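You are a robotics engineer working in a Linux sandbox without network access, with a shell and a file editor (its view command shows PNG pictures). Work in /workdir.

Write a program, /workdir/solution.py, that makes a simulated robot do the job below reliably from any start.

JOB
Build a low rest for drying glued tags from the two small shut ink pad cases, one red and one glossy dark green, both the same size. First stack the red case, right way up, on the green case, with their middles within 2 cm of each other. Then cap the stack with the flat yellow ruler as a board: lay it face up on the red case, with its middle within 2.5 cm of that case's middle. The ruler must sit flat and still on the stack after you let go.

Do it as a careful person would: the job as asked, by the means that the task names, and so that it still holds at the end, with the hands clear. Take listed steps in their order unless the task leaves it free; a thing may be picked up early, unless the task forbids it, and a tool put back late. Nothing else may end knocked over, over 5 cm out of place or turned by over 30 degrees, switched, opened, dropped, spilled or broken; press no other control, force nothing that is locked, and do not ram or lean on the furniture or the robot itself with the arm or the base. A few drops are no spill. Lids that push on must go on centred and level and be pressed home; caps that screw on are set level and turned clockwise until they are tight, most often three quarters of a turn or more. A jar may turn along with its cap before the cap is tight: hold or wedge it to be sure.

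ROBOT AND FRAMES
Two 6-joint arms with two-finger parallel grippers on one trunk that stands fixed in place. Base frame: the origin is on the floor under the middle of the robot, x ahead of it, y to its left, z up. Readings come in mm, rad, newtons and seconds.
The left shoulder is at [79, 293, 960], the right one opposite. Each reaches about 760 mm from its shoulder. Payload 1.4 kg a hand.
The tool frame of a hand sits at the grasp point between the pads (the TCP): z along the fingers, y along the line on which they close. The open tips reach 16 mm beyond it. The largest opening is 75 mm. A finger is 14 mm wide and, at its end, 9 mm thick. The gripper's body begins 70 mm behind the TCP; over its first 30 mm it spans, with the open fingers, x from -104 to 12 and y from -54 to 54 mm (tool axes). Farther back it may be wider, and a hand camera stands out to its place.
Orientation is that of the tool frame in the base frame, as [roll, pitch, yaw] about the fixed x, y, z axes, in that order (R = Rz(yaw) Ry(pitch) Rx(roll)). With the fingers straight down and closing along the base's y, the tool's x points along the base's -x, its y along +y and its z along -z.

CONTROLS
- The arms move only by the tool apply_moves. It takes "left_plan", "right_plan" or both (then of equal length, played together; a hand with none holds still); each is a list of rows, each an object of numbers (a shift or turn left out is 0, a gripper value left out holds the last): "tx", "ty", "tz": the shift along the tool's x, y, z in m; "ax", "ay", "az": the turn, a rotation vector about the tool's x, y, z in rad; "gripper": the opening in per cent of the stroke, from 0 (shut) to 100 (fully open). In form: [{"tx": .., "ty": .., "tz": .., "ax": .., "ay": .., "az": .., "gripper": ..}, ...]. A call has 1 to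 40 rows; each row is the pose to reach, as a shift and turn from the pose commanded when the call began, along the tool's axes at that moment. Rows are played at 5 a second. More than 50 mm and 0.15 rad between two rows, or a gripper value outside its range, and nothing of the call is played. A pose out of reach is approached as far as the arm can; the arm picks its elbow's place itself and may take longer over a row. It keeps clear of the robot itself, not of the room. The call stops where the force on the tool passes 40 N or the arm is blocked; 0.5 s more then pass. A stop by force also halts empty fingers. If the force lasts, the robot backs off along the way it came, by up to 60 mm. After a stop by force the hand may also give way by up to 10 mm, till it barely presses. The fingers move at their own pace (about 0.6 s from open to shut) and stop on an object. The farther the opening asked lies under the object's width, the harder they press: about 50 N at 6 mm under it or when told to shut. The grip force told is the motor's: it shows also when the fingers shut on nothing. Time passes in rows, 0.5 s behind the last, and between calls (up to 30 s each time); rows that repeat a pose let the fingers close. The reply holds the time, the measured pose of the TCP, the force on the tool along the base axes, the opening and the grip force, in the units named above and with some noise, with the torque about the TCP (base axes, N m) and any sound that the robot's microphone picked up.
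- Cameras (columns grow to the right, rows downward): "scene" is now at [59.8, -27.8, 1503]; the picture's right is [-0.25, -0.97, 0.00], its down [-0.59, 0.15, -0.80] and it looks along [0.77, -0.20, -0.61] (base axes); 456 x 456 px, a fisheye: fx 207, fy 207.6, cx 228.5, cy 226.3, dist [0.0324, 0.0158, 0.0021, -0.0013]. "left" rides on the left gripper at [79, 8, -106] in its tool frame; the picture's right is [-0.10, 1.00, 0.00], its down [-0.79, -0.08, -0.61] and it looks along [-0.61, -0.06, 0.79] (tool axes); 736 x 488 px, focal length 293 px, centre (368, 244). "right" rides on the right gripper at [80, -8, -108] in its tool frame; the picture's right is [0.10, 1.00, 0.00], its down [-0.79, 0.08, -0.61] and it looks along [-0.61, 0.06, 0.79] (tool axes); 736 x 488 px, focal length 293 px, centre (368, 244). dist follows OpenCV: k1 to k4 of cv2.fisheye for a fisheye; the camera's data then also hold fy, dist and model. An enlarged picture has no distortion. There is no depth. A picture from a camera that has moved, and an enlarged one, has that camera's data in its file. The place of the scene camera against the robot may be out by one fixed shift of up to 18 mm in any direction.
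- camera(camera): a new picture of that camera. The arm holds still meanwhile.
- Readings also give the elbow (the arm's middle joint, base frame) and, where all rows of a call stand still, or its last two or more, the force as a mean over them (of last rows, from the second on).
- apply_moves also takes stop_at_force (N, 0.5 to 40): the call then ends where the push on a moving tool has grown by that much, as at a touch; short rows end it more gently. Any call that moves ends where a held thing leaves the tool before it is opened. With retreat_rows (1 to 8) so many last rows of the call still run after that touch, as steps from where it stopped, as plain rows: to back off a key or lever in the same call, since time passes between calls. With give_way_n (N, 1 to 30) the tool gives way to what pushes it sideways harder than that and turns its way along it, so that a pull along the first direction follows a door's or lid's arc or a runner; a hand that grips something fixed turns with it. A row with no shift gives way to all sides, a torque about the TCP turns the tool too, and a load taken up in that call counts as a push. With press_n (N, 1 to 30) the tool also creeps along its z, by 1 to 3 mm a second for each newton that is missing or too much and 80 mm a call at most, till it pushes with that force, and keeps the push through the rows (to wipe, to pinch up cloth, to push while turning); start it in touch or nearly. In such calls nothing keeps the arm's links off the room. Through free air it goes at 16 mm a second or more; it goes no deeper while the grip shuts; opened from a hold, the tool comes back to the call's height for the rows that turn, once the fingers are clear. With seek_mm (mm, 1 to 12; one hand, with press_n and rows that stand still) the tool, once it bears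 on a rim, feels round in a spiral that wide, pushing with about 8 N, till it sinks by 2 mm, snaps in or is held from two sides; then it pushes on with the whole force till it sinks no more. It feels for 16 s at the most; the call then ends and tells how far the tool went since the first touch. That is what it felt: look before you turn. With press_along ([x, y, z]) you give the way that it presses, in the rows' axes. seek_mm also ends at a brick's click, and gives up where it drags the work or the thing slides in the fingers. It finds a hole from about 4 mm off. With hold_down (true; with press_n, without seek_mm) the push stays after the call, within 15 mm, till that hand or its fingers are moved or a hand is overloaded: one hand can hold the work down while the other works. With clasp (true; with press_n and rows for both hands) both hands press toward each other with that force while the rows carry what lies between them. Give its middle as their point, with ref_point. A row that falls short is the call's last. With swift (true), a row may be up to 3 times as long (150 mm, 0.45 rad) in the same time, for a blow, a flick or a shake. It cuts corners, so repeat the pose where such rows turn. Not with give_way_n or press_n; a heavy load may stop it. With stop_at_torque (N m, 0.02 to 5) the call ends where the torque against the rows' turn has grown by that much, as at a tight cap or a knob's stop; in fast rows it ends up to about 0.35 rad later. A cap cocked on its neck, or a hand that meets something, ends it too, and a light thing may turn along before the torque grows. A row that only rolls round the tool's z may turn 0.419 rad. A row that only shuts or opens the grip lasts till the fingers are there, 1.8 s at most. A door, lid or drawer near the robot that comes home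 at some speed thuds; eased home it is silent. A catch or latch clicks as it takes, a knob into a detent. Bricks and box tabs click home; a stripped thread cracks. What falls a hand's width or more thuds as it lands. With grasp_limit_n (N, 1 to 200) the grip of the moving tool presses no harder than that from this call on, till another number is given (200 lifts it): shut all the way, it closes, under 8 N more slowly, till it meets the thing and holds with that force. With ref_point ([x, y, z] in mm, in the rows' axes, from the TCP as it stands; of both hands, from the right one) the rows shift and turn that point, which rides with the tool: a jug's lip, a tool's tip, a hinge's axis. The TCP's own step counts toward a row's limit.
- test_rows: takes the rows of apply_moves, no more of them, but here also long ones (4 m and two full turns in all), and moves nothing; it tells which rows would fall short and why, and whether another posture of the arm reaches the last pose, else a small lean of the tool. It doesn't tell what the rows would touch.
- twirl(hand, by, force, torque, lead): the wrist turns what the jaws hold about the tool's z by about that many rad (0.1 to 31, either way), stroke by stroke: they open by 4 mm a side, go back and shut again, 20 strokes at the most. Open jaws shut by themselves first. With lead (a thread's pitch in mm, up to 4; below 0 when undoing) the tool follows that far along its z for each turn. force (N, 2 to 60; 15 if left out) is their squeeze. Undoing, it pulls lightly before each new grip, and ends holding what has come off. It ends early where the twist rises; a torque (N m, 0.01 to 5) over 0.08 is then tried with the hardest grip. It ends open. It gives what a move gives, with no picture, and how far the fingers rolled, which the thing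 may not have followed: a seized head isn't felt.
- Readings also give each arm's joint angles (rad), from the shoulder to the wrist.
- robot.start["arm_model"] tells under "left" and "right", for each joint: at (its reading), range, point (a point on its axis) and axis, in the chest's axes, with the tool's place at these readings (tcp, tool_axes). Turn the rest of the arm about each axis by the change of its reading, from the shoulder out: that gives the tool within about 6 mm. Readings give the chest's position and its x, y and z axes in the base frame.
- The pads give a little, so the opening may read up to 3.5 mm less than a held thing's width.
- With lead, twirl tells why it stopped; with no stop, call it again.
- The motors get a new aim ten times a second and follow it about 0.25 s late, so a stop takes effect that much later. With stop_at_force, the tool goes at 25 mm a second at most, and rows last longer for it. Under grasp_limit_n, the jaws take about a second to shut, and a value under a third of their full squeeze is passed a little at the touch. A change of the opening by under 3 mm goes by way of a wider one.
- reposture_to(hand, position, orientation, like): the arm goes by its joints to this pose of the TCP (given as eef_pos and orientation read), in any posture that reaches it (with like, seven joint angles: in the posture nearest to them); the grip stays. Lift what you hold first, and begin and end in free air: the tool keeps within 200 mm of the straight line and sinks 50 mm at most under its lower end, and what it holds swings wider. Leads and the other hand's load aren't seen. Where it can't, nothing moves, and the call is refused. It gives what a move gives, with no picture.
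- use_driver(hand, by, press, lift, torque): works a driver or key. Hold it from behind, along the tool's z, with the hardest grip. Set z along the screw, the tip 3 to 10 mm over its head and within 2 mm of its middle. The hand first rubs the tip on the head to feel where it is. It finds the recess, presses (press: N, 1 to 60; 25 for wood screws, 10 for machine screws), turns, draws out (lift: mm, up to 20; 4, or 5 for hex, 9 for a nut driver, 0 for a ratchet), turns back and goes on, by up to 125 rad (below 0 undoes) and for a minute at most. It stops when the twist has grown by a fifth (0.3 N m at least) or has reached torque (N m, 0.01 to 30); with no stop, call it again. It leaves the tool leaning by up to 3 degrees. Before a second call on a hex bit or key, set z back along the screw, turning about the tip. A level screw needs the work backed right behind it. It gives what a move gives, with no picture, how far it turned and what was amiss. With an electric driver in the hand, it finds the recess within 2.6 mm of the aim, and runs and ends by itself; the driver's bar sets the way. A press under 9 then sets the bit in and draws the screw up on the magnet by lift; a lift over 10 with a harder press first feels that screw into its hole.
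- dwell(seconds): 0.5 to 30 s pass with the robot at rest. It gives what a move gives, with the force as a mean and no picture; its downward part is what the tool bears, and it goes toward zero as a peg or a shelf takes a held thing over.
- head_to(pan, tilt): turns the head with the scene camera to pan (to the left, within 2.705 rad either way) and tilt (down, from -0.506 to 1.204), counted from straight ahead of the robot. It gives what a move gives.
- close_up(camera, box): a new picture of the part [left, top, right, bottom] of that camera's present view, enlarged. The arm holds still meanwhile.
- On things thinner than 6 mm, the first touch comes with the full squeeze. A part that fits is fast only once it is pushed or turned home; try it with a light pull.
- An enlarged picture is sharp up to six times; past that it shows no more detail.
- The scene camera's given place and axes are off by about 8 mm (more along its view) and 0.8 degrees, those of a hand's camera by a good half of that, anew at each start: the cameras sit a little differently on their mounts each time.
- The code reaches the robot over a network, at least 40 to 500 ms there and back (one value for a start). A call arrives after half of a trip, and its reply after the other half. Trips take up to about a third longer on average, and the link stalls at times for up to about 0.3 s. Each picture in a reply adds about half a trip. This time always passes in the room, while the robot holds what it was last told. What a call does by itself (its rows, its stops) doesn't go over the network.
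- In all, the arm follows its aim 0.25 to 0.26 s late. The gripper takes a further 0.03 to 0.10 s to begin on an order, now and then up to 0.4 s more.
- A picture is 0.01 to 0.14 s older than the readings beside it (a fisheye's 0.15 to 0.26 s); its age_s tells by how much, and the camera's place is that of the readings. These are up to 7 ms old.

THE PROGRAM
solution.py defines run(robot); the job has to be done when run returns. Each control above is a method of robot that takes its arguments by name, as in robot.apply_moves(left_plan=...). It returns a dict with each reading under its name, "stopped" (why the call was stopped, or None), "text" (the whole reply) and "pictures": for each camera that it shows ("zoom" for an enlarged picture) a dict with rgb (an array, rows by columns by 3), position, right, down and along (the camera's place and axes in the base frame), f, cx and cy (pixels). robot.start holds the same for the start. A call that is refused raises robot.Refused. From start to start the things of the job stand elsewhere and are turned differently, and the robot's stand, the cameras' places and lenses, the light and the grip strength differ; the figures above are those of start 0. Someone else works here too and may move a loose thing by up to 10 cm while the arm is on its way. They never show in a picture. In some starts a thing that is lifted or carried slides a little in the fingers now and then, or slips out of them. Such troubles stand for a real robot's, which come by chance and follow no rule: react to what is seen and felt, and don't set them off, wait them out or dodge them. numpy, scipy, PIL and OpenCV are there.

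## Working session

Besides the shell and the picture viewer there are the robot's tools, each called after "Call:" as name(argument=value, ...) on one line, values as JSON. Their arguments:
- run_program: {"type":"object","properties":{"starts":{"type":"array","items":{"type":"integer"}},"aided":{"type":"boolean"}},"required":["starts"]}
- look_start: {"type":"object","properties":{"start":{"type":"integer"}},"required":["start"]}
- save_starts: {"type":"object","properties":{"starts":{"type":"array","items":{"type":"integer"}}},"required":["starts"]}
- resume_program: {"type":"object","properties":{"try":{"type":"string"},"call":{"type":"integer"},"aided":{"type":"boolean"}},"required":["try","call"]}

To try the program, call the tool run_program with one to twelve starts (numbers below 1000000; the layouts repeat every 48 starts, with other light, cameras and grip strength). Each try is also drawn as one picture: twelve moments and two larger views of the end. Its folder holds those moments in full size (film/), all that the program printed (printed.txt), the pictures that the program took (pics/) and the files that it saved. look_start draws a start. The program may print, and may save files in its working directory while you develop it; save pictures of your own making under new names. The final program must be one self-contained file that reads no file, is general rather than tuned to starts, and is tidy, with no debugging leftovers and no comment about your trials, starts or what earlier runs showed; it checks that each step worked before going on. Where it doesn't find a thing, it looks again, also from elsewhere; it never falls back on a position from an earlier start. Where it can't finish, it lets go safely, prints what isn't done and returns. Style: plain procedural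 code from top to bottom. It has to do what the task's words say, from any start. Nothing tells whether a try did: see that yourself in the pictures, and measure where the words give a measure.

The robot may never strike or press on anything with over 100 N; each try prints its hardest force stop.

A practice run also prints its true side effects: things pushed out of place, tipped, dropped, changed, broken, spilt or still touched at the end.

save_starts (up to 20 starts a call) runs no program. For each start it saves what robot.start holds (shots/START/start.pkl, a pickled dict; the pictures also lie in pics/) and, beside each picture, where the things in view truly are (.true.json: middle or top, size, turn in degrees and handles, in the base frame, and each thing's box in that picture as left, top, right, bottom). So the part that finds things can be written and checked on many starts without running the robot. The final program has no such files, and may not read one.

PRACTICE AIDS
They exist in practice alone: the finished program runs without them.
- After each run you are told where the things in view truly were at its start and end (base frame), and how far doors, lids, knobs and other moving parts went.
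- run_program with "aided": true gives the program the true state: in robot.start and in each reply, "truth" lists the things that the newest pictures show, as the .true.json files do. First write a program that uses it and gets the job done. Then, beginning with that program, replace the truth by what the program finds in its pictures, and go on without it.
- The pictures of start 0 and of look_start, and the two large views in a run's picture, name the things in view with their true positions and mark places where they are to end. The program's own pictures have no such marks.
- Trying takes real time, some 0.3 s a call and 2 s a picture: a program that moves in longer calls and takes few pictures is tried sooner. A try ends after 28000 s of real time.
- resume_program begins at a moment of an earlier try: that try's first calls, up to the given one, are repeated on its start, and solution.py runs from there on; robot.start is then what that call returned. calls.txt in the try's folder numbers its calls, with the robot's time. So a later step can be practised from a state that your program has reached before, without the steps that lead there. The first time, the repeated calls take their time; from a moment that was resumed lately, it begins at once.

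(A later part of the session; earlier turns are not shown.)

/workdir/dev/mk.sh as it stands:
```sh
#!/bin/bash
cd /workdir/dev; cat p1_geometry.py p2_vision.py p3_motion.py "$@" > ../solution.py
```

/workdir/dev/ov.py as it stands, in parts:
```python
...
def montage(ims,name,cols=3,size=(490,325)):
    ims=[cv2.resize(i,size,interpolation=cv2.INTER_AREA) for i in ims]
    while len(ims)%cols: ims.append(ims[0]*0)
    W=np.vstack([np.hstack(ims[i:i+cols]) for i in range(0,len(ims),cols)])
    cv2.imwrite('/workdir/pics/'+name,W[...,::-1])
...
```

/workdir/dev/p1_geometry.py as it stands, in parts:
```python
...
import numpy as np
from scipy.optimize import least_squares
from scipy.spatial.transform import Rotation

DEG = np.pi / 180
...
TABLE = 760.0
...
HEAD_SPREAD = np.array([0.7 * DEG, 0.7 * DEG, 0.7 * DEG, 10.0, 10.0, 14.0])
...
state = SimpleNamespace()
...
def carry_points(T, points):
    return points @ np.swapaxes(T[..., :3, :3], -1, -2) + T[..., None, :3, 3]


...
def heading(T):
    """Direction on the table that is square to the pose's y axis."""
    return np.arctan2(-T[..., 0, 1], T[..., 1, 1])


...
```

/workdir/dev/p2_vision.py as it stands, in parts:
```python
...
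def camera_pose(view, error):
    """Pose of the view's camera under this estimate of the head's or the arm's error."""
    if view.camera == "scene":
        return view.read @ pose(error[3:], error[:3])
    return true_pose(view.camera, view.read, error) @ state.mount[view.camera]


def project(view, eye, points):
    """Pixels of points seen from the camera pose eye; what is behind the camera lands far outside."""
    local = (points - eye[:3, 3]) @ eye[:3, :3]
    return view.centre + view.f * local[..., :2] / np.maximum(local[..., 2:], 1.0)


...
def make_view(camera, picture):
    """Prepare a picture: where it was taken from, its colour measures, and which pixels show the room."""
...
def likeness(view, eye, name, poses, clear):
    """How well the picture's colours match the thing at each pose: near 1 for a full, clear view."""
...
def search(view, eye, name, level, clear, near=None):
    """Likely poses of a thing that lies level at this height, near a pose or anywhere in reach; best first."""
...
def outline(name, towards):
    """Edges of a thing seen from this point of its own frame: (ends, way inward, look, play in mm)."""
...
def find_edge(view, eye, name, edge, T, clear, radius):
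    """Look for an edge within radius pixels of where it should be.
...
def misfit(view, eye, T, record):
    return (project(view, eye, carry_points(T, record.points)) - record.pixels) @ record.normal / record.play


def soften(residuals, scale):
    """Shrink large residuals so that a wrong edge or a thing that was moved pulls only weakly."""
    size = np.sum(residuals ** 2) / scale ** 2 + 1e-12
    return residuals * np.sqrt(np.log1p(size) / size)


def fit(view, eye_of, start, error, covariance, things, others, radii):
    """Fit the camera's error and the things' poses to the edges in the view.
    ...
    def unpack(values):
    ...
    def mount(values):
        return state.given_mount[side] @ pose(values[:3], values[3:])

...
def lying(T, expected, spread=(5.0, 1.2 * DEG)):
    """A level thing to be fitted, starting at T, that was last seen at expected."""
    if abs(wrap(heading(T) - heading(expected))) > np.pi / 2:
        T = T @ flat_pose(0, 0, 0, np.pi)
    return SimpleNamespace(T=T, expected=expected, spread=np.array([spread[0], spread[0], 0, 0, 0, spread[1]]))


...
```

```bash
cd /workdir; cat dev/p2_vision.py
```

```text
# ---------------------------------------------------------------- pictures

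def lens_pose(picture):
    T = np.eye(4)
    T[:3] = np.column_stack([picture[key] for key in ("right", "down", "along", "position")])
    return T


def tool_reading(side, reply):
    return pose(reply[side + "_eef_pos"], Rotation.from_euler("xyz", reply[side + "_orientation"]).as_rotvec())


def camera_pose(view, error):
    """Pose of the view's camera under this estimate of the head's or the arm's error."""
    if view.camera == "scene":
        return view.read @ pose(error[3:], error[:3])
    return true_pose(view.camera, view.read, error) @ state.mount[view.camera]


def project(view, eye, points):
    """Pixels of points seen from the camera pose eye; what is behind the camera lands far outside."""
    local = (points - eye[:3, 3]) @ eye[:3, :3]
    return view.centre + view.f * local[..., :2] / np.maximum(local[..., 2:], 1.0)


def sample(image, pixels):
    """Values of an image at an N x M x 2 array of pixels; 0 outside it."""
    return cv2.remap(image, np.clip(pixels, -9, 9999).astype(np.float32), None, cv2.INTER_LINEAR)


def on_plane(view, eye, pixels, height):
    rays = np.c_[(pixels - view.centre) / view.f, np.ones(len(pixels))] @ eye[:3, :3].T
    return eye[:2, 3] + rays[:, :2] * (height - eye[2, 3]) / np.minimum(rays[:, 2:], -1e-3)


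def cover(view, eye, hulls, clear):
    """Copy of the mask clear with the outlines of these convex point sets blanked."""
    clear = clear.copy()
    for points in hulls:
        share = np.linspace(0, 1, 17)[:, None, None, None]
        points = (points[:, None] * share + points[None] * (1 - share)).reshape(-1, 3)
        points = points[(points - eye[:3, 3]) @ eye[:3, 2] > 8]
        if len(points) > 2:
            outline = cv2.convexHull(np.rint(project(view, eye, points)).astype(np.int32))
            cv2.fillConvexPoly(clear, outline, 0)
            cv2.polylines(clear, [outline], True, 0, 5)
    return clear


def finger_points(points, opening, sign):
    return (points + [0, opening / 2, 0]) * [1, sign, 1]


def past_gripper(view, opening):
    hulls = [finger_points(FINGER_HULL, opening, sign) for sign in (-1, 1)] + [BODY_HULL]
    return cover(view, state.mount[view.camera], hulls, np.ones(view.shape, np.float32))


def make_view(camera, picture):
    """Prepare a picture: where it was taken from, its colour measures, and which pixels show the room."""
    rgb = cv2.GaussianBlur(picture["rgb"].astype(np.float32), (0, 0), 0.8)
    view = SimpleNamespace(camera=camera, rgb=rgb, shape=rgb.shape[:2], f=picture["f"], read=lens_pose(picture),
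                           centre=np.array([picture["cx"], picture["cy"]]), clear=np.ones(rgb.shape[:2], np.float32))
    if camera != "scene":
        view.read = view.read @ np.linalg.inv(state.given_mount[camera])
        view.clear = past_gripper(view, state.reply[camera + "_gripper_width"])
    rows, columns = np.nonzero(view.clear[::6, ::6])
    eye = camera_pose(view, state.error[camera])
    near = np.linalg.norm(on_plane(view, eye, 6.0 * np.c_[columns, rows], TABLE) - eye[:2, 3], axis=1) < 900
    logs = np.log(rgb + 10)
    tones = logs[6 * rows, 6 * columns][near if near.sum() > 50 else slice(None)]
    greyness = tones.mean(1) - 3 * np.ptp(tones, axis=1)
    r, g, b = cv2.split(logs - np.median(tones[greyness >= np.quantile(greyness, 0.6)], axis=0))
    view.light = (r + g + b) / 3
    view.tint = {"red": r - g - 0.8 * np.maximum(g - b, 0), "green": 1.5 * (g - r),
                 "ruler": 0.7 * (g - b - 1.5 * np.abs(r - g - 0.1))}
    view.colour = {name: np.clip((tint - 0.12) / 0.3, 0, 1) for name, tint in view.tint.items()}
    view.dark = np.clip((-view.light - 0.45) / 0.4, 0, 1) * (1 - np.maximum(view.colour["red"], view.colour["green"]))
    around = cv2.medianBlur(cv2.resize(np.uint8(np.clip(128 + 100 * view.light, 0, 255)), None, fx=0.125, fy=0.125), 31)
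    around = (cv2.resize(around, view.shape[::-1]).astype(np.float32) - 128) / 100
    view.glare = np.clip((view.light - around - 0.06) / 0.12, 0, 1)
    return view


def hidden_by(view, eye, name, T, others):
    """Mask of the pixels in which this thing is not covered by the gripper or by a higher or nearer thing."""
    def rank(key, pose_):
        return pose_[2, 3] + SIZE[key][2] - 0.002 * gap_between(pose_, eye)
    hulls = [carry_points(other, corners(key)) for key, other in others.items()
             if key != name and rank(key, other) > rank(name, T)]
    return cover(view, eye, hulls, view.clear)


# ---------------------------------------------------------------- rough search by colour

def sides(name):
    """Outward normal, direction, distance from the middle and half length of a thing's four sides."""
    length, width, _ = SIZE[name]
    x, y = np.eye(3)[:2]
    return [(x, y, length / 2, width / 2), (y, x, width / 2, length / 2),
            (-x, y, length / 2, width / 2), (-y, x, width / 2, length / 2)]


def top_points(name):
    length, width, height = SIZE[name]
    return np.array([[x, y, height] for x in np.linspace(3 - length / 2, length / 2 - 3, 2 + int(length / 15))
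                     for y in np.linspace(3 - width / 2, width / 2 - 3, 1 + int(width / 15))])


def likeness(view, eye, name, poses, clear):
    """How well the picture's colours match the thing at each pose: near 1 for a full, clear view."""
    colour, dark = view.colour[name] * clear, view.dark * clear
    face = np.minimum(colour + 0.7 * view.glare * clear, 1)
    solid = face if name == "ruler" else np.maximum(face, dark)

    def mean(image, points):
        return sample(image, project(view, eye, carry_points(poses, points))).mean(1)

    score = mean(face, top_points(name))
    towards = np.einsum("nij,ni->nj", poses[:, :3, :3], eye[:3, 3] - poses[:, :3, 3])
    walls, shown = 0, 1e-6
    for normal, along, distance, half in sides(name):
        line = normal * distance + np.linspace(3 - half, half - 3, 2 + int(half / 12))[:, None] * along
        facing = np.maximum(towards @ normal - distance, 0) * half
        score -= 0.2 * np.where(facing > 0, mean(solid, line + 5 * normal), mean(solid, line + 4 * normal + SIZE[name][2] * UP))
        if name != "ruler":
            past_ends = normal * distance + np.outer([-half - 5, half + 5], along) + 5 * UP
            walls += facing * (0.6 * mean(dark, line + 5 * UP) + 0.4 * mean(colour, line + 16 * UP) - 0.2 * mean(dark, past_ends))
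            shown += facing
    return score if name == "ruler" else (score + walls / shown) / 2


def climb(view, eye, name, clear, start, reach, steps):
    """The likest level pose within reach (along, across, turn) of start, and its likeness."""
    best, reach = start, np.array(reach, float)
    for _ in range(3):
        along, across, turn = (grid.ravel() for grid in np.meshgrid(*map(np.linspace, -reach, reach, steps)))
        poses = best @ flat_pose(along, across, 0, turn)
        scores = likeness(view, eye, name, poses, clear) - 1e-4 * gap_between(poses, start)
        best = poses[scores.argmax()]
        reach, steps = 1.5 * reach / (np.array(steps) - 1), (5, 5, 5)
    return scores.max(), best


def search(view, eye, name, level, clear, near=None):
    """Likely poses of a thing that lies level at this height, near a pose or anywhere in reach; best first."""
    mask = cv2.morphologyEx(np.uint8(view.colour[name] * clear > 0.5), cv2.MORPH_CLOSE, np.ones((5, 5), np.uint8))
    _, labels, stats, _ = cv2.connectedComponentsWithStats(mask)
    found, blobs = [], 0
    for label in 1 + np.argsort(-stats[1:, cv2.CC_STAT_AREA])[:25]:
        points = on_plane(view, eye, np.argwhere(labels == label)[:, ::-1], level + SIZE[name][2])
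        middle = np.median(points, axis=0)
        if near is None:
            wanted = blobs < 8 and min(np.linalg.norm(middle - shoulder[:2]) for shoulder in SHOULDER.values()) < 860
        else:
            wanted = blobs < 2 and np.linalg.norm(middle - near[:2, 3]) < 150 + SIZE[name][0] / 2
        if not wanted or len(points) < 12:
            continue
        blobs += 1
        if name == "ruler":
            axis = np.linalg.eigh(np.cov(points.T))[1][:, 1]
            start = flat_pose(*middle, level, np.arctan2(axis[1], axis[0]))
            found.append(climb(view, eye, name, clear, start, (140, 15, 6 * DEG), (29, 7, 7)))
        else:
            for yaw in (0, 60 * DEG, 120 * DEG):
                found.append(climb(view, eye, name, clear, flat_pose(*middle, level, yaw), (40, 40, 24 * DEG), (11, 11, 5)))
    return sorted(found, key=lambda item: -item[0])


# ---------------------------------------------------------------- fine fit to edges

def outline(name, towards):
    """Edges of a thing seen from this point of its own frame: (ends, way inward, look, play in mm)."""
    height = SIZE[name][2]
    edges, facing = [], []
    for index, (normal, along, distance, half) in enumerate(sides(name)):
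        ends = normal * (distance - 0.2) + np.outer([3 - half, half - 3], along)
        slope = (towards @ normal - distance) / max(towards[2], 1.0)
        facing.append(slope > 0)
        if slope <= 0:
            if towards[2] > height + 4:
                edges.append((ends + (height - 0.2) * UP, -normal, "top", 0.3))
        elif name == "ruler":
            edges.append((ends, UP, "colour", 0.3))
        else:
            if index % 2 == 0:
                edges.append((ends + LID_RIM * UP, UP, "colour", 0.3))
            elif slope < 0.4:  # the lid has no rim on its hinge side, which may be either long side
                edges.append((ends + (LID_RIM + 3) * UP, UP, "colour", 0.3 + 3 * slope))
            if slope > 0.25:
                edges.append((ends - 0.3 * normal + 0.5 * UP, UP, "dark", 0.4))
    if name != "ruler":
        for index, (normal, _, distance, _) in enumerate(sides(name)):
            other, _, other_distance, _ = sides(name)[index - 1]
            if facing[index] != facing[index - 1]:
                corner = normal * (distance - 0.4) + other * (other_distance - 0.4)
                inward = -other if facing[index] else -normal
                edges.append((corner + np.outer([2, height - 2], UP), inward, "dark", 0.6))
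    return edges


def find_edge(view, eye, name, edge, T, clear, radius):
    """Look for an edge within radius pixels of where it should be.

    Gives None if it is out of sight, else a record whose pixels are None if nothing is there.
    """
    ends, inward, look, play = edge
    count = 24
    points = ends[0] + np.linspace(0, 1, 4 * count)[:, None] * (ends[1] - ends[0])
    pixels = project(view, eye, carry_points(T, points))
    inside = (pixels > 3).all(1) & (pixels < np.array(view.shape[::-1]) - 4).all(1)
    shown = np.nonzero(inside & (sample(clear, pixels[None])[0] > 0.99))[0]
    if len(shown) < 10 or np.linalg.norm(pixels[shown[-1]] - pixels[shown[0]]) < 9:
        return None
    chosen = shown[np.linspace(0, len(shown) - 1, count).astype(int)]
    points, pixels = points[chosen], pixels[chosen]
    run = pixels[-1] - pixels[0]
    share = (pixels - pixels[0]) @ run / (run @ run)
    normal = np.array([run[1], -run[0]]) / np.linalg.norm(run)
    if (project(view, eye, carry_points(T, points[:1] + inward))[0] - pixels[0]) @ normal > 0:
        normal = -normal
    record = SimpleNamespace(name=name, normal=normal, pixels=None)

    offsets = np.arange(-radius - 4, radius + 5)
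    grid = np.clip(pixels[:, None] + offsets[:, None] * normal, 0, np.array(view.shape[::-1]) - 1)

    def slope(image):
        return np.gradient(sample(image, grid), axis=1)

    if look == "dark":
        strength = np.maximum(slope(view.light), 0) / 0.15
    else:
        strength = np.maximum(-slope(view.tint[name]), 0) / 0.1
        if look == "top":
            strength += 1.5 * np.maximum(-slope(view.glare), 0)
    lean = int(min(1.5 * radius, 0.15 * np.linalg.norm(run))) + 1
    middle, skew = np.meshgrid(np.arange(4, len(offsets) - 4), np.arange(-lean, lean + 1), indexing="ij")
    lines = np.clip(np.rint(middle[..., None] + skew[..., None] * (share - 0.5)).astype(int), 0, len(offsets) - 1)
    rows = np.arange(count)
    scores = (strength / (1 + strength))[rows, lines].mean(-1) * (1 - 0.3 * (offsets[middle] / (radius + 1)) ** 2)
    line = lines[np.unravel_index(scores.argmax(), scores.shape)]
    strong = strength[rows, line] > 0.25
    if strong.sum() < count / 3:
        return record

    window = np.clip(line[:, None] + np.arange(-3, 4), 0, len(offsets) - 1)
    change = slope(view.rgb)[rows[:, None], window]
    change = (change * change.sum(1, keepdims=True)).sum(-1)
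    change = np.maximum(change - 0.35 * change.max(1, keepdims=True), 0) + 1e-9
    found = (change * offsets[window]).sum(1) / change.sum(1)
    weights = strong.astype(float)
    for _ in range(3):
        coefficients = np.polyfit(share, found, 1, w=weights)
        weights = strong / np.hypot(1, (np.polyval(coefficients, share) - found) / 0.4)
    pair = np.nonzero(weights > 0.4)[0]
    if len(pair) >= count / 3:
        pair = pair[[len(pair) // 8, -1 - len(pair) // 8]]
        record.points = points[pair]
        record.pixels = pixels[pair] + np.polyval(coefficients, share[pair])[:, None] * normal
        record.play = 0.25 + play * view.f / ((carry_points(T, record.points) - eye[:3, 3]) @ eye[:3, 2])
    return record


def misfit(view, eye, T, record):
    return (project(view, eye, carry_points(T, record.points)) - record.pixels) @ record.normal / record.play


def soften(residuals, scale):
    """Shrink large residuals so that a wrong edge or a thing that was moved pulls only weakly."""
    size = np.sum(residuals ** 2) / scale ** 2 + 1e-12
    return residuals * np.sqrt(np.log1p(size) / size)


def fit(view, eye_of, start, error, covariance, things, others, radii):
    """Fit the camera's error and the things' poses to the edges in the view.

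    The error begins at start and is expected at error, within covariance; its new estimate and
    covariance are returned. Each thing has a pose T to begin at, an expected pose and a spread.
    It gets its fitted T, and the numbers of its edges that are in sight and that match.
    """
    whiten = np.linalg.cholesky(np.linalg.inv(covariance)).T
    names, count = list(things), len(error)
    free = {name: np.nonzero(things[name].spread)[0] for name in names}
    cuts = np.cumsum([count] + [len(free[name]) for name in names])[:-1]
    x, scale = [start], [np.sqrt(np.diag(covariance))]
    for name in names:
        offset = np.linalg.inv(things[name].expected) @ things[name].T
        x.append(np.r_[offset[:3, 3], rotvec_of(offset)][free[name]])
        scale.append(things[name].spread[free[name]])
    x, scale = np.concatenate(x), np.concatenate(scale)

    def unpack(values):
        parts = np.split(values, cuts)
        poses = {}
        for name, part in zip(names, parts[1:]):
            step = np.zeros(6)
            step[free[name]] = part
            poses[name] = things[name].expected @ pose(step[:3], step[3:])
        return eye_of(parts[0]), poses

    def residuals(values):
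        eye, poses = unpack(values)
        return np.concatenate([whiten @ (values[:count] - error)]
                              + [soften(part, 2.0) for part in np.split(values / scale, cuts)[1:]]
                              + [soften(misfit(view, eye, poses[r.name], r), max(2.0, radius / 1.5)) for r in seen])

    for radius in radii:
        eye, poses = unpack(x)
        records = []
        for name in names:
            clear = hidden_by(view, eye, name, poses[name], {**others, **poses})
            for edge in outline(name, (np.linalg.inv(poses[name]) @ eye)[:3, 3]):
                records.append(find_edge(view, eye, name, edge, poses[name], clear, radius))
        records = [record for record in records if record is not None]
        seen = [record for record in records if record.pixels is not None]
        result = least_squares(residuals, x, x_scale=scale, method="lm", ftol=1e-4, xtol=1e-4, max_nfev=600)
        x = result.x
    eye, poses = unpack(x)
    for name in names:
        thing = things[name]
        thing.T = poses[name]
        thing.in_sight = sum(record.name == name for record in records)
        thing.matched = sum(r.name == name and np.abs(misfit(view, eye, thing.T, r)).max() < 2.2 for r in seen)
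    information = result.jac.T @ result.jac + np.diag(1e-6 / scale ** 2)
    return x[:count], np.linalg.inv(information)[:count, :count]


def calibrate_mount(view):
    """Find where the hand's camera really sits from the outline of the fingers; tells whether that worked."""
    side, opening = view.camera, state.reply[view.camera + "_gripper_width"]
    edges = [(finger_points(edge[:2], opening, sign), edge[2] * [1, sign, 1], "dark", 0.1)
             for edge in FINGER_EDGES for sign in (-1, 1)]
    spread = np.array([4, 4, 10, 0.002, 0.002, 0.002])
    x, everywhere = np.zeros(6), np.ones(view.shape, np.float32)

    def mount(values):
        return state.given_mount[side] @ pose(values[:3], values[3:])

    def residuals(values):
        return np.concatenate([values / spread] + [soften(misfit(view, mount(values), np.eye(4), r), radius) for r in seen])

    for radius in (24, 12, 5, 3):
        records = [find_edge(view, mount(x), None, edge, np.eye(4), everywhere, radius) for edge in edges[2 * (radius > 12):]]
        seen = [record for record in records if record is not None and record.pixels is not None]
        x = least_squares(residuals, x, x_scale=spread).x
    good = sum(np.abs(misfit(view, mount(x), np.eye(4), record)).max() < 2 for record in seen) >= 6
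    if good:
        state.mount[side] = mount(x)
    return good


# ---------------------------------------------------------------- finding things

def lying(T, expected, spread=(5.0, 1.2 * DEG)):
    """A level thing to be fitted, starting at T, that was last seen at expected."""
    if abs(wrap(heading(T) - heading(expected))) > np.pi / 2:
        T = T @ flat_pose(0, 0, 0, np.pi)
    return SimpleNamespace(T=T, expected=expected, spread=np.array([spread[0], spread[0], 0, 0, 0, spread[1]]))


def merit(view, eye, name, thing, others):
    """Rating of a fitted thing by its edges and by the colours of what shows of it: 0 if it isn't there."""
    clear = hidden_by(view, eye, name, thing.T, others)
    shown = sample(clear, project(view, eye, carry_points(thing.T, top_points(name)))[None]).mean()
    colours = likeness(view, eye, name, thing.T[None], clear)[0] / max(shown, 0.3)
    if thing.matched < max(3, 0.6 * thing.in_sight) or colours < 0.4:
        return 0.0
    return (thing.matched / thing.in_sight + min(colours, 1)) / 2


def all_poses(view):
    """Where the things are believed to be as the view was taken."""
    poses = dict(state.things)
    if state.held:
        side = state.held.side
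        read = view.read if view.camera == side else tool_reading(side, state.reply)
        poses[state.held.name] = true_pose(side, read, state.error[side]) @ state.held.T
    return poses


def locate(view, name, guesses=None):
    """Find a thing in the view, and correct the camera's pose by it and by the other things in sight.

    Without guesses it is sought where it was last seen and then round about. Tells whether it was found.
    """
    camera, others = view.camera, all_poses(view)
    error, covariance = state.error[camera], state.covariance[camera]
    last = others.pop(name, None)

    def eye_of(values):
        return camera_pose(view, values)

    def candidates():
        if guesses is not None:
            yield from (lying(T, T, (30.0, 15 * DEG)) for T in guesses)
            return
        eye = eye_of(error)
        clear = hidden_by(view, eye, name, last, others)
        reach, steps = ((40, 30, 9 * DEG), (9, 13, 9)) if name == "ruler" else ((30, 30, 9 * DEG), (9, 9, 3))
        yield lying(climb(view, eye, name, clear, last, reach, steps)[1], last)
        yield from (lying(T, last) for score, T in search(view, eye, name, last[2, 3], clear, last)[:3] if score > 0.2)

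    best = SimpleNamespace(merit=0.0)
    for thing in candidates():
        thing.error, _ = fit(view, eye_of, error, error, covariance, {name: thing}, others, (10, 5, 3))
        thing.merit = merit(view, eye_of(thing.error), name, thing, others)
        if thing.merit > best.merit:
            best = thing
        if best.merit > 0.85:
            break
    if not best.merit:
        return False

    things, eye = {name: best}, eye_of(best.error)
    others[name] = best.T
    for key, T in state.things.items():
        if key != name:
            score, start = climb(view, eye, key, hidden_by(view, eye, key, T, others), T, (15, 15, 4 * DEG), (7, 7, 5))
            if score > 0.45:
                things[key] = lying(start, T)
    start = best.error
    while True:
        new_error, new_covariance = fit(view, eye_of, start, error, covariance, things, others, (5, 3))
        poor = [key for key in things if not merit(view, eye_of(new_error), key, things[key], others)]
        if not poor:
            break
        if poor == [name] and len(things) == 1:
            return False
        things = {key: thing for key, thing in things.items() if key == name or key not in poor and name not in poor}
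    state.error[camera], state.covariance[camera] = new_error, new_covariance
    state.things.update({key: thing.T for key, thing in things.items()})
    return True
```

```bash
cd /workdir; cat dev/p3_motion.py; cat dev/dbg.py; cat dev/e4.py; ls -R runs/007_start1; cat runs/007_start1/notes.txt; cat runs/007_start1/printed.txt
```

```text
# ---------------------------------------------------------------- moving

def hand(side):
    """Best estimate of the tool's true pose."""
    return true_pose(side, tool_reading(side, state.reply), state.error[side])


def path(side, start, goal, step):
    """Poses from start to goal; the hand swings round the way that the wrist can follow."""
    arm = [np.arctan2(*(T[1::-1, 3] - SHOULDER[side][1::-1])) for T in (start, goal)]
    swing = wrap(heading(goal) - arm[1]) - wrap(heading(start) - arm[0]) + arm[1] - arm[0]
    lean = rotvec_of(np.linalg.inv(start) @ pose(rotvec=-swing * UP) @ goal)
    shift = goal[:3, 3] - start[:3, 3]
    count = 1 + int(max(np.linalg.norm(shift) / step, (abs(swing) + np.linalg.norm(lean)) / (step / 300)))
    return [pose(t * shift) @ turn_about(start[:3, 3], t * swing * UP) @ start @ pose(rotvec=t * lean)
            for t in np.arange(1, count + 1) / count]


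def play(side, aims, opening=None, **options):
    """Command the arm through these poses, given as it reads them; tells whether it ran to the end."""
    for first in range(0, len(aims), 20):
        rows, back = [], np.linalg.inv(state.aim[side])
        for aim in aims[first:first + 20]:
            step = back @ aim
            rows.append(dict(zip(("tx", "ty", "tz", "ax", "ay", "az"), np.r_[step[:3, 3] / 1000, rotvec_of(step)].tolist())))
            if opening is not None:
                rows[-1]["gripper"] = float(np.clip(100 * opening / STROKE, 0, 100))
        state.reply = state.robot.apply_moves(**{side + "_plan": rows}, **options)
        if state.reply["stopped"]:
            state.aim[side] = tool_reading(side, state.reply)
            return False
        state.aim[side] = aim
    return True


def move(side, *goals, step=35.0, opening=None):
    """Move the tool through these true poses."""
    aims = [state.aim[side]]
    for goal in goals:
        aims += path(side, aims[-1], read_pose(side, goal), step)
    return play(side, aims[1:] + aims[-1:], opening)


def miss(side, goal):
    """Shift and turn, in base axes, that the tool still has to make."""
    now = hand(side)
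    return goal[:3, 3] - now[:3, 3], rotvec_of(goal @ np.linalg.inv(now))


def push_aim(side, shift, turn=(0, 0, 0), step=12.0):
    """Shift and turn the commanded pose from where it is."""
    aim = state.aim[side]
    aims = path(side, aim, pose(shift) @ turn_about(aim[:3, 3], turn) @ aim, step)
    return play(side, aims + aims[-1:])


def settle(side, goal, within=1.0, tries=6):
    """Bring the tool to a nearby goal; joint friction leaves it short, so the aim is led on until it is there."""
    for _ in range(tries):
        shift, turn = miss(side, goal)
        if np.linalg.norm(shift) < within and np.linalg.norm(turn) < 0.6 * within * DEG:
            return True
        if not push_aim(side, shift, turn):
            return False
    return np.linalg.norm(miss(side, goal)[0]) < 2 * within + 1


def set_opening(side, opening, rows=5):
    play(side, [state.aim[side]] * rows, opening)
    return state.reply[side + "_gripper_width"]


def hand_pose(x, y, z, yaw, tilt):
    """Tool poses whose fingers close level and lean from straight down by tilt, pointing toward yaw."""
    tilt = np.asarray(tilt, float)
    lean = np.zeros(tilt.shape + (4, 4))
    lean[..., 0, 0] = lean[..., 2, 2] = -np.cos(tilt)
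    lean[..., 0, 2], lean[..., 2, 0] = np.sin(tilt), -np.sin(tilt)
    lean[..., 1, 1] = lean[..., 3, 3] = 1
    return flat_pose(x, y, z, yaw) @ lean


def park(side):
    """Take the hand up and to its side, out of the head camera's view of the table."""
    now = hand(side)
    rest = hand_pose(290, np.sign(SHOULDER[side][1]) * 450, TABLE + 250, np.sign(SHOULDER[side][1]) * 0.3, 0.1)
    clear = now @ pose((0, 0, -max(TABLE + 130 - now[2, 3], 0) / max(-now[2, 2], 0.7)))
    if np.linalg.norm(rest[:3, 3] - now[:3, 3]) > 25:
        move(side, clear, rest, step=40.0, opening=None if state.held and state.held.side == side else STROKE)


# ---------------------------------------------------------------- looking

def hand_view(side):
    view = make_view(side, state.robot.camera(camera=side)["pictures"][side])
    if not state.calibrated[side] and state.reply[side + "_gripper_width"] > STROKE - 5:
        state.calibrated[side] = calibrate_mount(view)
        view.clear = past_gripper(view, state.reply[side + "_gripper_width"])
    away = np.linalg.inv(state.last_view[side]) @ view.read
    change = min(0.1 + np.linalg.norm(away[:3, 3]) / 300 + np.linalg.norm(rotvec_of(away)), 1.0)
    state.covariance[side] = state.covariance[side] + change * np.diag(ARM_DRIFT ** 2)
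    state.last_view[side] = view.read
    return view


def head_view(point, half):
    """An enlarged picture of the head camera round a point; half is half its width in the camera's pixels."""
    picture = state.head_picture
    x, y, z = (np.linalg.inv(lens_pose(picture)) @ np.r_[point, 1])[:3]
    angle = np.arctan2(np.hypot(x, y), z)
    angle *= np.polyval([*picture.get("dist", [])[::-1], 1], angle ** 2)
    pixel = [picture["cx"], picture["cy"]] + picture["f"] * angle * np.array([x, y]) / max(np.hypot(x, y), 1e-6)
    pixel = np.clip(pixel, half, np.array(picture["rgb"].shape[1::-1]) - half)
    box = [int(value) for value in (*(pixel - half), *(pixel + half))]
    state.covariance["scene"] = state.covariance["scene"] + np.diag((0.1 * HEAD_SPREAD) ** 2)
    return make_view("scene", state.robot.close_up(camera="scene", box=box)["pictures"]["zoom"])


def turn_head(pan, tilt):
    state.reply = state.robot.head_to(pan=pan, tilt=tilt)
    state.head_picture = state.robot.camera(camera="scene")["pictures"]["scene"]


def find_anywhere(view, name, level=TABLE):
    """Seek a thing in the whole of a wide view of the head camera, and check each likely place close up."""
    state.things.pop(name, None)
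    eye = camera_pose(view, state.error["scene"])
    found = [T for score, T in search(view, eye, name, level, view.clear) if score > 0.3]
    for _ in range(3):
        if found:
            here = [T for T in found if gap_between(T, found[0]) < 50]
            found = [T for T in found if gap_between(T, here[0]) >= 50]
            if locate(head_view(here[0][:3, 3], 48 if name == "ruler" else 38), name, here):
                return True
    return False


def begin(robot):
    start = robot.start
    state.robot, state.reply, state.things, state.held = robot, start, {}, None
    state.aim = {side: tool_reading(side, start) for side in SHOULDER}
    state.last_view = dict(state.aim)
    state.given_mount = {side: np.linalg.inv(state.aim[side]) @ lens_pose(start["pictures"][side]) for side in SHOULDER}
    state.mount = dict(state.given_mount)
    state.calibrated = {side: False for side in SHOULDER}
    state.error = {"scene": np.zeros(6), "left": np.zeros(7), "right": np.zeros(7)}
    state.covariance = {key: np.diag((HEAD_SPREAD if key == "scene" else ARM_SPREAD) ** 2) for key in state.error}


# ---- development harness
import pickle as _pk, time as _time
np.set_printoptions(suppress=True,linewidth=200,precision=1)
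_LOG=[];_NOTES=[]
def note(*a): _NOTES.append(f'[{len(_LOG)-1}] '+' '.join(f'{x:.2f}' if isinstance(x,float) else str(x) for x in a))
class _Rec:
    def __init__(s,r): s.r=r;s.start=r.start;s.Refused=r.Refused;_LOG.append(('start',{},r.start))
    def __getattr__(s,n):
        def f(**k):
            r=getattr(s.r,n)(**k);_LOG.append((n,k,r))
            if n=='apply_moves' and r['stopped']: note('STOPPED',r['stopped'])
            return r
        return f
_SNAP=[]
_locate=locate
def locate(view,name,guesses=None):
    old=dict(state.things);t=_time.time();ok=_locate(view,name,guesses);e=state.error[view.camera]
    k=max(i for i,l in enumerate(_LOG) if l[2].get('pictures'))
    mv=''
    if ok and name in old: d=np.linalg.inv(old[name])@state.things[name];mv=f'moved {d[:2,3]} {heading(d)/DEG:.1f}'
    note('look',view.camera,name,ok,(f'{state.things[name][:3,3]} {heading(state.things[name])/DEG:.0f}' if ok else ''),mv,'err',e[:-3]/DEG,e[-3:],'%.1fs'%(_time.time()-t))
    _SNAP.append((k,name,ok,camera_pose(view,e),all_poses(view)))
    return ok
_run=run
def run(robot):
    try: _run(_Rec(robot))
    finally:
        if not getattr(robot,'replay',0): _pk.dump(_LOG,open('log.pkl','wb'))
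        _pk.dump(_SNAP,open('snap.pkl','wb'));open('notes.txt','w').write('\n'.join(_NOTES)+'\n')
def run(robot):
    begin(robot)
    park('left');park('right');turn_head(0.0,0.95)
    wide=head_view([560,0,TABLE],85)
    for n in SIZE: find_anywhere(wide,n)
    for side,name,sgn in(('left','ruler',1),('right','red',1)):
        T=state.things[name];arm=np.arctan2(*(T[1::-1,3]-SHOULDER[side][1::-1]))
        move(side,hand_pose(*(T[:2,3]-30*np.array([np.cos(arm),np.sin(arm)])),TABLE+150,arm,0.1))
        locate(hand_view(side),name);note('mount',state.calibrated[side],(np.linalg.inv(state.given_mount[side])@state.mount[side])[:3,3])
        spot=state.things['red'][:2,3]+(np.array([-100,110]) if side=='left' else np.array([20,-100]))
        az=-0.9 if side=='left' else 0.8
        set_opening(side,40)
        for tilt in(0,15,30,45):
            G=hand_pose(*spot,TABLE+16*np.cos(tilt*DEG)+7*np.sin(tilt*DEG),az,tilt*DEG)
            if joint_room(side,G)<4: note('skip',tilt);continue
            move(side,raised(G,45));locate(hand_view(side),'red' if side=='left' else 'green')
            move(side,raised(G,8),step=15);settle(side,raised(G,8));locate(hand_view(side),'red' if side=='left' else 'green')
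            for i in range(10):
                push_aim(side,-2.0*UP);sh,tu=miss(side,G)
                note(side,tilt,'aim',true_pose(side,state.aim[side],state.error[side])[2,3]-G[2,3],'miss',sh,G[:3,:3].T@tu/DEG,state.reply[side+'_contact_force'])
            locate(hand_view(side),'red' if side=='left' else 'green');note('after',miss(side,G)[0],G[:3,:3].T@miss(side,G)[1]/DEG)
            move(side,raised(G,45))
        park(side)
runs/007_start1:
calls.txt
film
film.png
notes.txt
pics
printed.txt
snap.pkl
solution.py

runs/007_start1/film:
00_0s.png
01_0s.png
02_5s.png
03_5s.png
04_5s.png
05_7s.png
06_7s.png
07_12s.png
08_12s.png
09_12s.png
10_12s.png
11_12s.png

runs/007_start1/pics:
000_left.json
000_left.png
000_right.json
000_right.png
000_scene.json
000_scene.png
005_scene.json
005_scene.png
006_zoom.json
006_zoom.png
007_zoom.json
007_zoom.png
008_zoom.json
008_zoom.png
009_zoom.json
009_zoom.png
011_left.json
011_left.png
[6] look scene red False   err [0. 0. 0.] [0. 0. 0.] 0.2s
[7] look scene green True [565.8 -99.9 760. ] -8  err [-0.3 -0.1  0.1] [ 0.1 -2.3 -5.2] 0.2s
[8] look scene ruler True [489.5 154.1 760. ] 125  err [-0.3 -0.1  0.1] [ 0.2 -2.3 -5. ] 0.2s
[10] look left ruler True [489.7 153.7 760. ] 125 moved [-0.4  0.1] -0.0 err [ 0.1  1.2  0.1 -0.2] [-1.5  3.1 -4.6] 0.2s
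[10] mount True [-3.7  0.4 -4.8]
Traceback (most recent call last):
  File "solution.py", line 779, in run
    try: _run(_Rec(robot))
         ~~~~^^^^^^^^^^^^^
  File "solution.py", line 739, in run
    spot=state.things['red'][:2,3]+(np.array([-100,110]) if side=='left' else np.array([20,-100]))
         ~~~~~~~~~~~~^^^^^^^
KeyError: 'red'
```

```bash
cd /workdir; cat dev/ov.py; cat dev/v1.py; cat runs/007_start1/pics/006_zoom.json; cat runs/007_start1/pics/007_zoom.json; cat runs/007_start1/calls.txt | cut -c1-200; cat shots/1/pics/*scene*.true.json | head -c 2500
```

```text
from base import *
import sys
def rect(c,yaw,L,W,z):
    a=np.radians(yaw);u=np.array([np.cos(a),np.sin(a)]);v=np.array([-u[1],u[0]])
    return np.array([[*(np.array(c[:2])+i*L/2*u+j*W/2*v),z] for i,j in((1,1),(-1,1),(-1,-1),(1,-1))])
def draw(img,c,P,col=(0,255,255)):
    d=(P-c['position'])@c['along']
    if d.min()<10: return
    cv2.polylines(img,[(project(c,P)*16).astype(np.int32)],True,col,1,cv2.LINE_AA,4)
def montage(ims,name,cols=3,size=(490,325)):
    ims=[cv2.resize(i,size,interpolation=cv2.INTER_AREA) for i in ims]
    while len(ims)%cols: ims.append(ims[0]*0)
    W=np.vstack([np.hstack(ims[i:i+cols]) for i in range(0,len(ims),cols)])
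    cv2.imwrite('/workdir/pics/'+name,W[...,::-1])
if __name__=='__main__':
    L=pickle.load(open('../runs/005_start0/log.pkl','rb'))
    T=[t for t in truth(L[0][1]) if t['name'] in('ink pad','ruler')]
    ims=[]
    for n,r in L:
        if n.startswith('camera') and 'scene' not in r['pictures']:
            c=list(r['pictures'].values())[0];im=c['rgb'].copy()
            for t in T: draw(im,c,rect(t['centre'],t['yaw'],*t['size'][:2],782 if t['name']=='ink pad' else 763))
            ims.append(im)
    montage(ims[0:28:3][:9],'a.png')
import pickle,sys,time
exec(open('p1_geometry.py').read()+open('p2_vision.py').read())
from ov import montage,truth
np.set_printoptions(suppress=True,linewidth=200,precision=1)
ARM_SD=np.array([1*DEG,3.5*DEG,3*DEG,4.5*DEG,12,12,10])
def setup(st):
    state.reply=st;state.error={'scene':np.zeros(6),'left':np.zeros(7),'right':np.zeros(7)}
    state.given_mount={s:np.linalg.inv(tool_reading(s,st))@lens_pose(st['pictures'][s]) for s in SHOULDER};state.mount=dict(state.given_mount)
    return [calibrate_mount(make_view(s,st['pictures'][s])) for s in SHOULDER]
def draw(view,eye,things,pic):
    im=pic['rgb'].copy();im[view.clear==0]//=2
    for n,t in things.items():
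        for e in outline(n,(np.linalg.inv(t.T)@eye)[:3,3]):
            P=carry_points(t.T,e[0][0]+np.linspace(0,1,20)[:,None]*(e[0][1]-e[0][0]));P=P[(P-eye[:3,3])@eye[:3,2]>10]
            cv2.polylines(im,[(project(view,eye,P)*16).astype(np.int32)],False,(0,255,255),1,cv2.LINE_AA,4)
    return im
if __name__=='__main__':
  print([setup(pickle.load(open(f'../shots/{i}/start.pkl','rb'))) for i in range(32)].count([True,True]))
  _,OO=pickle.load(open('ba.pkl','rb'));rows_=_
  k=0;ims=[]
  for i,run in enumerate(['005_start0','005_start12']):
    L=pickle.load(open(f'../runs/{run}/log.pkl','rb'));setup(L[0][1])
    true={n:flat_pose(*o) for n,o in OO[i].items()};cov={s:np.diag(ARM_SD**2) for s in SHOULDER}
    for n,r in L:
        if n.startswith('apply'): state.reply=r
        if n.startswith('camera') and 'scene' not in r['pictures']:
            t0=time.time();side=list(r['pictures'])[0];pic=r['pictures'][side]
            state.error[side]=np.zeros(7)
            v=make_view(side,pic);eye=camera_pose(v,state.error[side]);th={};sc={}
            for name in SIZE:
                f=search(v,eye,name,TABLE,hidden_by(v,eye,name,true[name],true),true[name]);sc[name]=f[0][0]
                if f[0][0]>0.35: th[name]=SimpleNamespace(T=f[0][1],expected=true[name],spread=np.array([5,5,0,0,0,1.2*DEG]))
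            t1=time.time()
            e,c=fit(v,lambda e:camera_pose(v,e),state.error[side],cov[side],th,true,(12,6,3,3));eye=camera_pose(v,e)
            ref=rows_[k][3];k+=1;E=lens_pose(pic);Rr=pose(rotvec=ref[:3])[:3,:3]@E[:3,:3]
            dr=Rotation.from_matrix(eye[:3,:3]@Rr.T).as_rotvec()/DEG;dp=eye[:3,3]-E[:3,3]-ref[3:]
            print(k,side[0],dr,dp,' '.join(f'{n[:2]} {sc[n]:.2f}'+(f' {th[n].matched}/{th[n].in_sight}' if n in th else '    ') for n in SIZE),'%.1f %.1f'%(t1-t0,time.time()-t1))
            ims.append(draw(v,eye,th,pic))
  pickle.dump(ims,open('ims.pkl','wb'))
{"position": [43.2, -0.1, 1473.1], "right": [-0.001, -1.0, 0.0], "down": [-0.8138, 0.0008, -0.5811], "along": [0.5811, -0.0006, -0.8138], "f": 497.7, "cx": 229.3, "cy": 234.7, "age_s": 0.222}{"position": [43.2, -0.1, 1473.1], "right": [-0.001, -1.0, 0.0], "down": [-0.8138, 0.0008, -0.5811], "along": [0.5811, -0.0006, -0.8138], "f": 1192.4, "cx": 163.9, "cy": 78.7, "age_s": 0.224}1 2.7 s apply_moves
2 5.3 s apply_moves
3 6.8 s head_to
4 6.9 s camera
5 7.1 s close_up
6 7.5 s close_up
7 8.3 s close_up
8 8.7 s close_up
9 11.8 s apply_moves
10 11.9 s camera
{"time_s": 0.0, "things": [{"name": "ink pad", "centre": [441.0, -57.0, 768.0], "size": [78.0, 56.0, 16.0], "yaw": -96.0, "tilt": 0, "foot_top_z": [760.0, 776.0]}, {"name": "ink pad", "centre": [580.0, -112.0, 768.0], "size": [78.0, 56.0, 16.0], "yaw": 173.0, "tilt": 0, "foot_top_z": [760.0, 776.0]}, {"name": "ruler", "centre": [503.0, 141.0, 761.0], "size": [312.0, 34.0, 3.0], "yaw": -54.0, "tilt": 0, "foot_top_z": [760.0, 763.0], "box": [225, 252, 300, 265]}, {"name": "red ink pad lid", "centre": [439.0, -56.0, 778.0], "handles": [[413.0, -53.0, 777.0]], "moves": "turns", "axis": [0.11, 0.99, 0.0], "pivot": [470.0, -60.0, 774.0], "now": -0.0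, "shut_open": [0.0, 150.0], "box": [291, 279, 315, 303]}, {"name": "green ink pad lid", "centre": [580.0, -110.0, 778.0], "handles": [[583.0, -84.0, 777.0]], "moves": "turns", "axis": [0.99, -0.13, 0.0], "pivot": [576.0, -140.0, 774.0], "now": -0.0, "shut_open": [0.0, 150.0], "box": [315, 258, 334, 279]}, {"name": "card scrap", "centre": [445.0, 325.0, 760.0], "size": [27.0, 66.0, 0.0], "yaw": -31.0, "tilt": 0, "foot_top_z": [760.0, 760.0], "box": [211, 245, 224, 258]}, {"name": "black card strip", "centre": [564.0, 246.0, 760.0], "corners": [[581.0, 255.0, 760.0], [572.0, 263.0, 760.0], [548.0, 237.0, 760.0], [556.0, 229.0, 760.0]], "top_z": 761.0}, {"name": "gift tag", "centre": [336.0, 435.0, 760.0], "size": [70.0, 38.0, 0.0], "yaw": 53.0, "tilt": 0, "foot_top_z": [760.0, 760.0], "box": [174, 250, 188, 266]}, {"name": "patterned paper strip", "centre": [637.0, 210.0, 761.0], "corners": [[679.0, 203.0, 760.0], [610.0, 242.0, 760.0], [595.0, 216.0, 760.0], [664.0, 177.0, 760.0]], "top_z": 762.0}, {"name": "gift tag", "centre": [276.0, 488.0, 760.0], "size": [70.0, 38.0, 0.0], "yaw": 40.0, "tilt": 0, "foot_top_z": [760.0, 760.0], "box": [159, 255, 168, 271]}, {"name": "journal card", "centre": [421.0, 506.0, 760.0], "size": [64.0, 89.0, 0.0], "yaw": -49.0, "tilt": 0, "foot_top_z": [760.0, 760.0], "box": [173, 230, 188, 247]}]}
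```

View /workdir/runs/007_start1/pics/006_zoom.png

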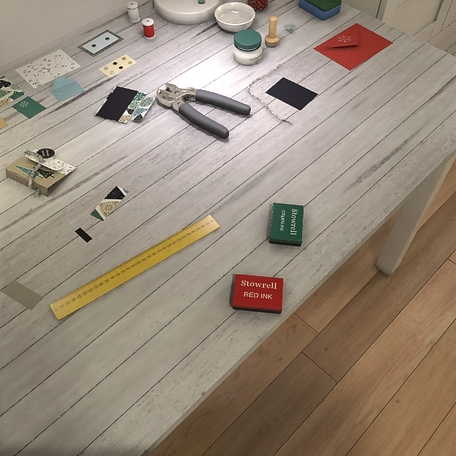

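View /workdir/runs/007_start1/pics/007_zoom.png

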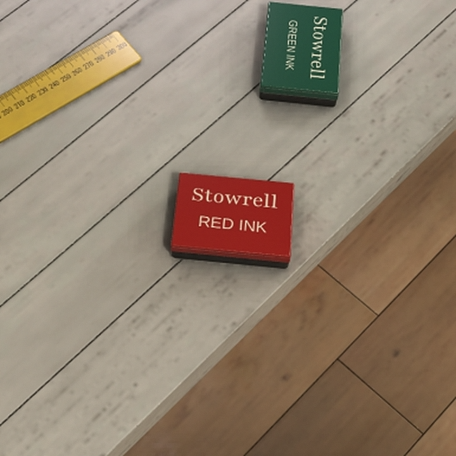

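```bash
cd /workdir/dev; sed -i "s/if not getattr(robot,'replay',0):/if getattr(robot,'replay',0) is not True:/" dbg.py
cat > t1.py <<'E'
import pickle,sys,time,json
exec(open('p1_geometry.py').read()+open('p2_vision.py').read())
from ov import montage
np.set_printoptions(suppress=True,linewidth=200,precision=2)
def load(p):
    d={k:np.array(v) if isinstance(v,list) else v for k,v in json.load(open(p+'.json')).items()};d['rgb']=cv2.imread(p+'.png')[...,::-1].copy();return d
state.error={'scene':np.zeros(6)};state.covariance={'scene':np.diag(HEAD_SPREAD**2)};state.things={};state.held=None
w=make_view('scene',load('../runs/007_start1/pics/006_zoom'));p=load('../runs/007_start1/pics/007_zoom');v=make_view('scene',p)
eye=camera_pose(w,np.zeros(6))
F=search(w,eye,'red',TABLE,w.clear)
for s,T in F[:6]: print(s,T[:3,3],heading(T)/DEG)
ims=[]
for s,T in F[:3]:
    th=lying(T,T,(30.,15*DEG));eo=lambda e:camera_pose(v,e)
    e,_=fit(v,eo,np.zeros(6),np.zeros(6),state.covariance['scene'],{'red':th},{},(10,5,3))
    print(th.T[:3,3],heading(th.T)/DEG,th.matched,th.in_sight,likeness(v,eo(e),'red',th.T[None],v.clear),e)
    im=cv2.resize(p['rgb'],None,fx=3,fy=3,interpolation=cv2.INTER_CUBIC)
    for ed in outline('red',(np.linalg.inv(th.T)@eo(e))[:3,3]):
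        P=project(v,eo(e),carry_points(th.T,ed[0]))*3+1
        cv2.polylines(im,[(P*16).astype(np.int32)],False,(0,255,255),1,cv2.LINE_AA,4)
        r=find_edge(v,eo(e),'red',ed,th.T,v.clear,3)
        print('  ',ed[2],None if r is None else None if r.pixels is None else misfit(v,eo(e),th.T,r))
    ims.append(im[450:850,450:950])
montage(ims,'a.png',3,(500,400))
E
python t1.py
```

```text
0.9614876517203315 [430.02 -44.5  760.  ] 82.31249999999999
0.9493503704372671 [429.79 -44.64 760.  ] 83.62499999999999
0.7088553029001886 [442.15 -34.41 760.  ] -5.812499999999997
[430.02 -44.5  760.  ] 82.31250000021784 2 6 [0.94] [ 0. -0.  0. -0. -0.  0.]
   top [3.36 5.53]
   dark [ 0.72 -1.45]
   top [-2.32 -4.63]
   top [-0.5   1.92]
   dark [ 1.9  -2.84]
   dark [-2.53 -3.76]
[429.79 -44.64 760.  ] 83.62500000014451 2 6 [0.95] [ 0. -0.  0. -0. -0.  0.]
   top [3.88 4.41]
   dark [-0.01 -0.07]
   top [-2.9  -3.26]
   top [0.16 0.43]
   dark [ 2.01 -2.6 ]
   dark [-1.86 -2.83]
[442.15 -34.41 760.  ] -5.812500001617394 2 7 [0.74] [ 0. -0. -0. -0. -0.  0.]
   top None
   top [4.88 5.19]
   colour [-0.9  -0.31]
   dark [-0.64 -0.03]
   top None
   dark [ 2.24 -2.41]
   dark None
```

View /workdir/pics/a.png

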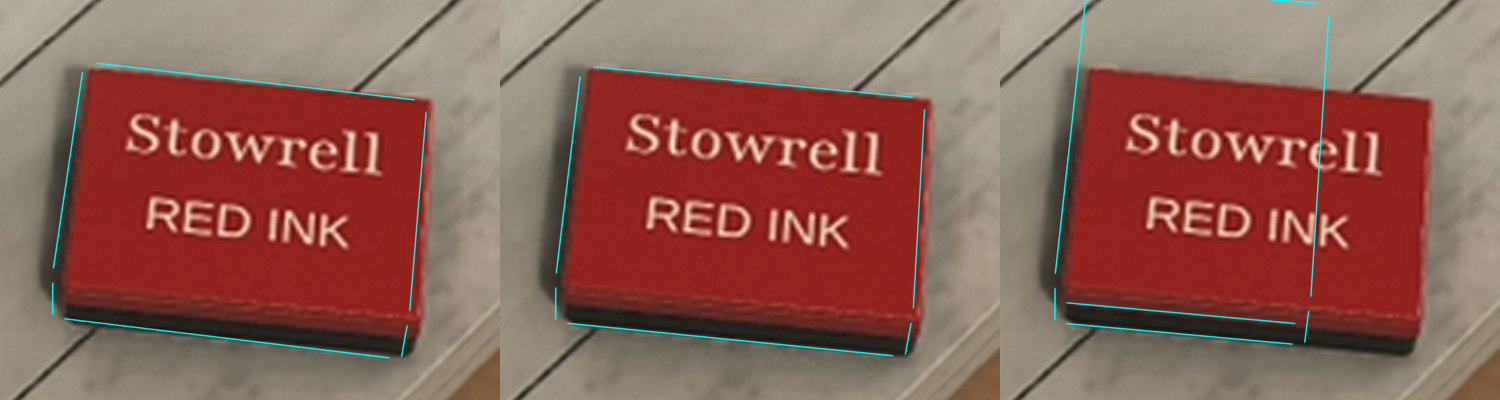

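```bash
cd /workdir/dev; python - <<'E'
s=open('p2_vision.py').read()
a=s.index('def soften');b=s.index('def fit(')
s=s[:a]+'''def solve(groups_of, x, scale):
    """Robust least squares from x on; gives the solution and its covariance.

    groups_of gives pairs of residuals and their tolerance. A group far beyond its tolerance,
    such as a wrong edge or a thing that was moved, pulls only weakly.
    """
    def residuals(values):
        return np.concatenate([part for part, _ in groups_of(values)])

    for turn in range(15):
        if turn % 5 == 0:
            base = residuals(x)
            slopes = np.column_stack([residuals(x + step) - base for step in np.diag(1e-4 * scale)]) / 1e-4
        groups = groups_of(x)
        weights = np.concatenate([np.full(len(part), 1 / (1 + part @ part / tolerance ** 2)) for part, tolerance in groups])
        inverse = np.linalg.inv(slopes.T * weights @ slopes + 1e-6 * np.eye(len(x)))
        x = x - scale * (inverse @ (slopes.T * weights) @ np.concatenate([part for part, _ in groups]))
    return x, inverse * np.outer(scale, scale)


'''+s[b:]
s=s.replace('''    def residuals(values):
        eye, poses = unpack(values)
        return np.concatenate([whiten @ (values[:count] - error)]
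                              + [soften(part, 2.0) for part in np.split(values / scale, cuts)[1:]]
                              + [soften(misfit(view, eye, poses[r.name], r), max(2.0, radius / 1.5)) for r in seen])
''','''    def groups_of(values):
        eye, poses = unpack(values)
        return ([(whiten @ (values[:count] - error), np.inf)]
                + [(part, 2.0) for part in np.split(values / scale, cuts)[1:]]
                + [(misfit(view, eye, poses[r.name], r), max(2.0, radius / 1.5)) for r in seen])
''')
s=s.replace('''        result = least_squares(residuals, x, x_scale=scale, method="lm", ftol=1e-4, xtol=1e-4, max_nfev=600)
        x = result.x
''','''        x, spread = solve(groups_of, x, scale)
''')
s=s.replace('''    information = result.jac.T @ result.jac + np.diag(1e-6 / scale ** 2)
    return x[:count], np.linalg.inv(information)[:count, :count]
''','''    return x[:count], spread[:count, :count]
''')
s=s.replace('''    def residuals(values):
        return np.concatenate([values / spread] + [soften(misfit(view, mount(values), np.eye(4), r), radius) for r in seen])
''','''    def groups_of(values):
        return [(values / spread, np.inf)] + [(misfit(view, mount(values), np.eye(4), r), radius) for r in seen]
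''')
s=s.replace("x = least_squares(residuals, x, x_scale=spread).x","x, _ = solve(groups_of, x, spread)")
open('p2_vision.py','w').write(s)
s=open('p1_geometry.py').read().replace("from scipy.optimize import least_squares\n","");open('p1_geometry.py','w').write(s)
E
python t1.py; ./mk.sh e4.py dbg.py
```

```text
0.9614876517203315 [430.02 -44.5  760.  ] 82.31249999999999
0.9493503704372671 [429.79 -44.64 760.  ] 83.62499999999999
0.7088553029001886 [442.15 -34.41 760.  ] -5.812499999999997
[430.13 -46.71 760.  ] 83.7531584859496 5 6 [0.87] [ 0.    0.   -0.   -0.25 -0.77 -2.15]
   top [0.23 0.48]
   dark [-0.06  0.  ]
   top [0.35 0.1 ]
   top [-0.07 -0.09]
   dark [ 0.16 -4.45]
   dark [ 0.2  -0.77]
[430.09 -46.72 760.  ] 83.75766575320606 5 6 [0.87] [ 0.    0.   -0.   -0.23 -0.74 -2.15]
   top [0.24 0.48]
   dark [-0.06  0.  ]
   top [0.35 0.1 ]
   top [-0.06 -0.09]
   dark [ 0.17 -4.45]
   dark [ 0.2  -0.76]
[441.58 -36.15 760.  ] -6.470090768524085 3 7 [0.67] [-0.   -0.    0.   -0.19 -0.28 -0.55]
   top None
   top [0.53 0.02]
   colour [ 0.06 -0.16]
   dark [0.18 0.08]
   top None
   dark [ 0.22 -4.42]
   dark None
```

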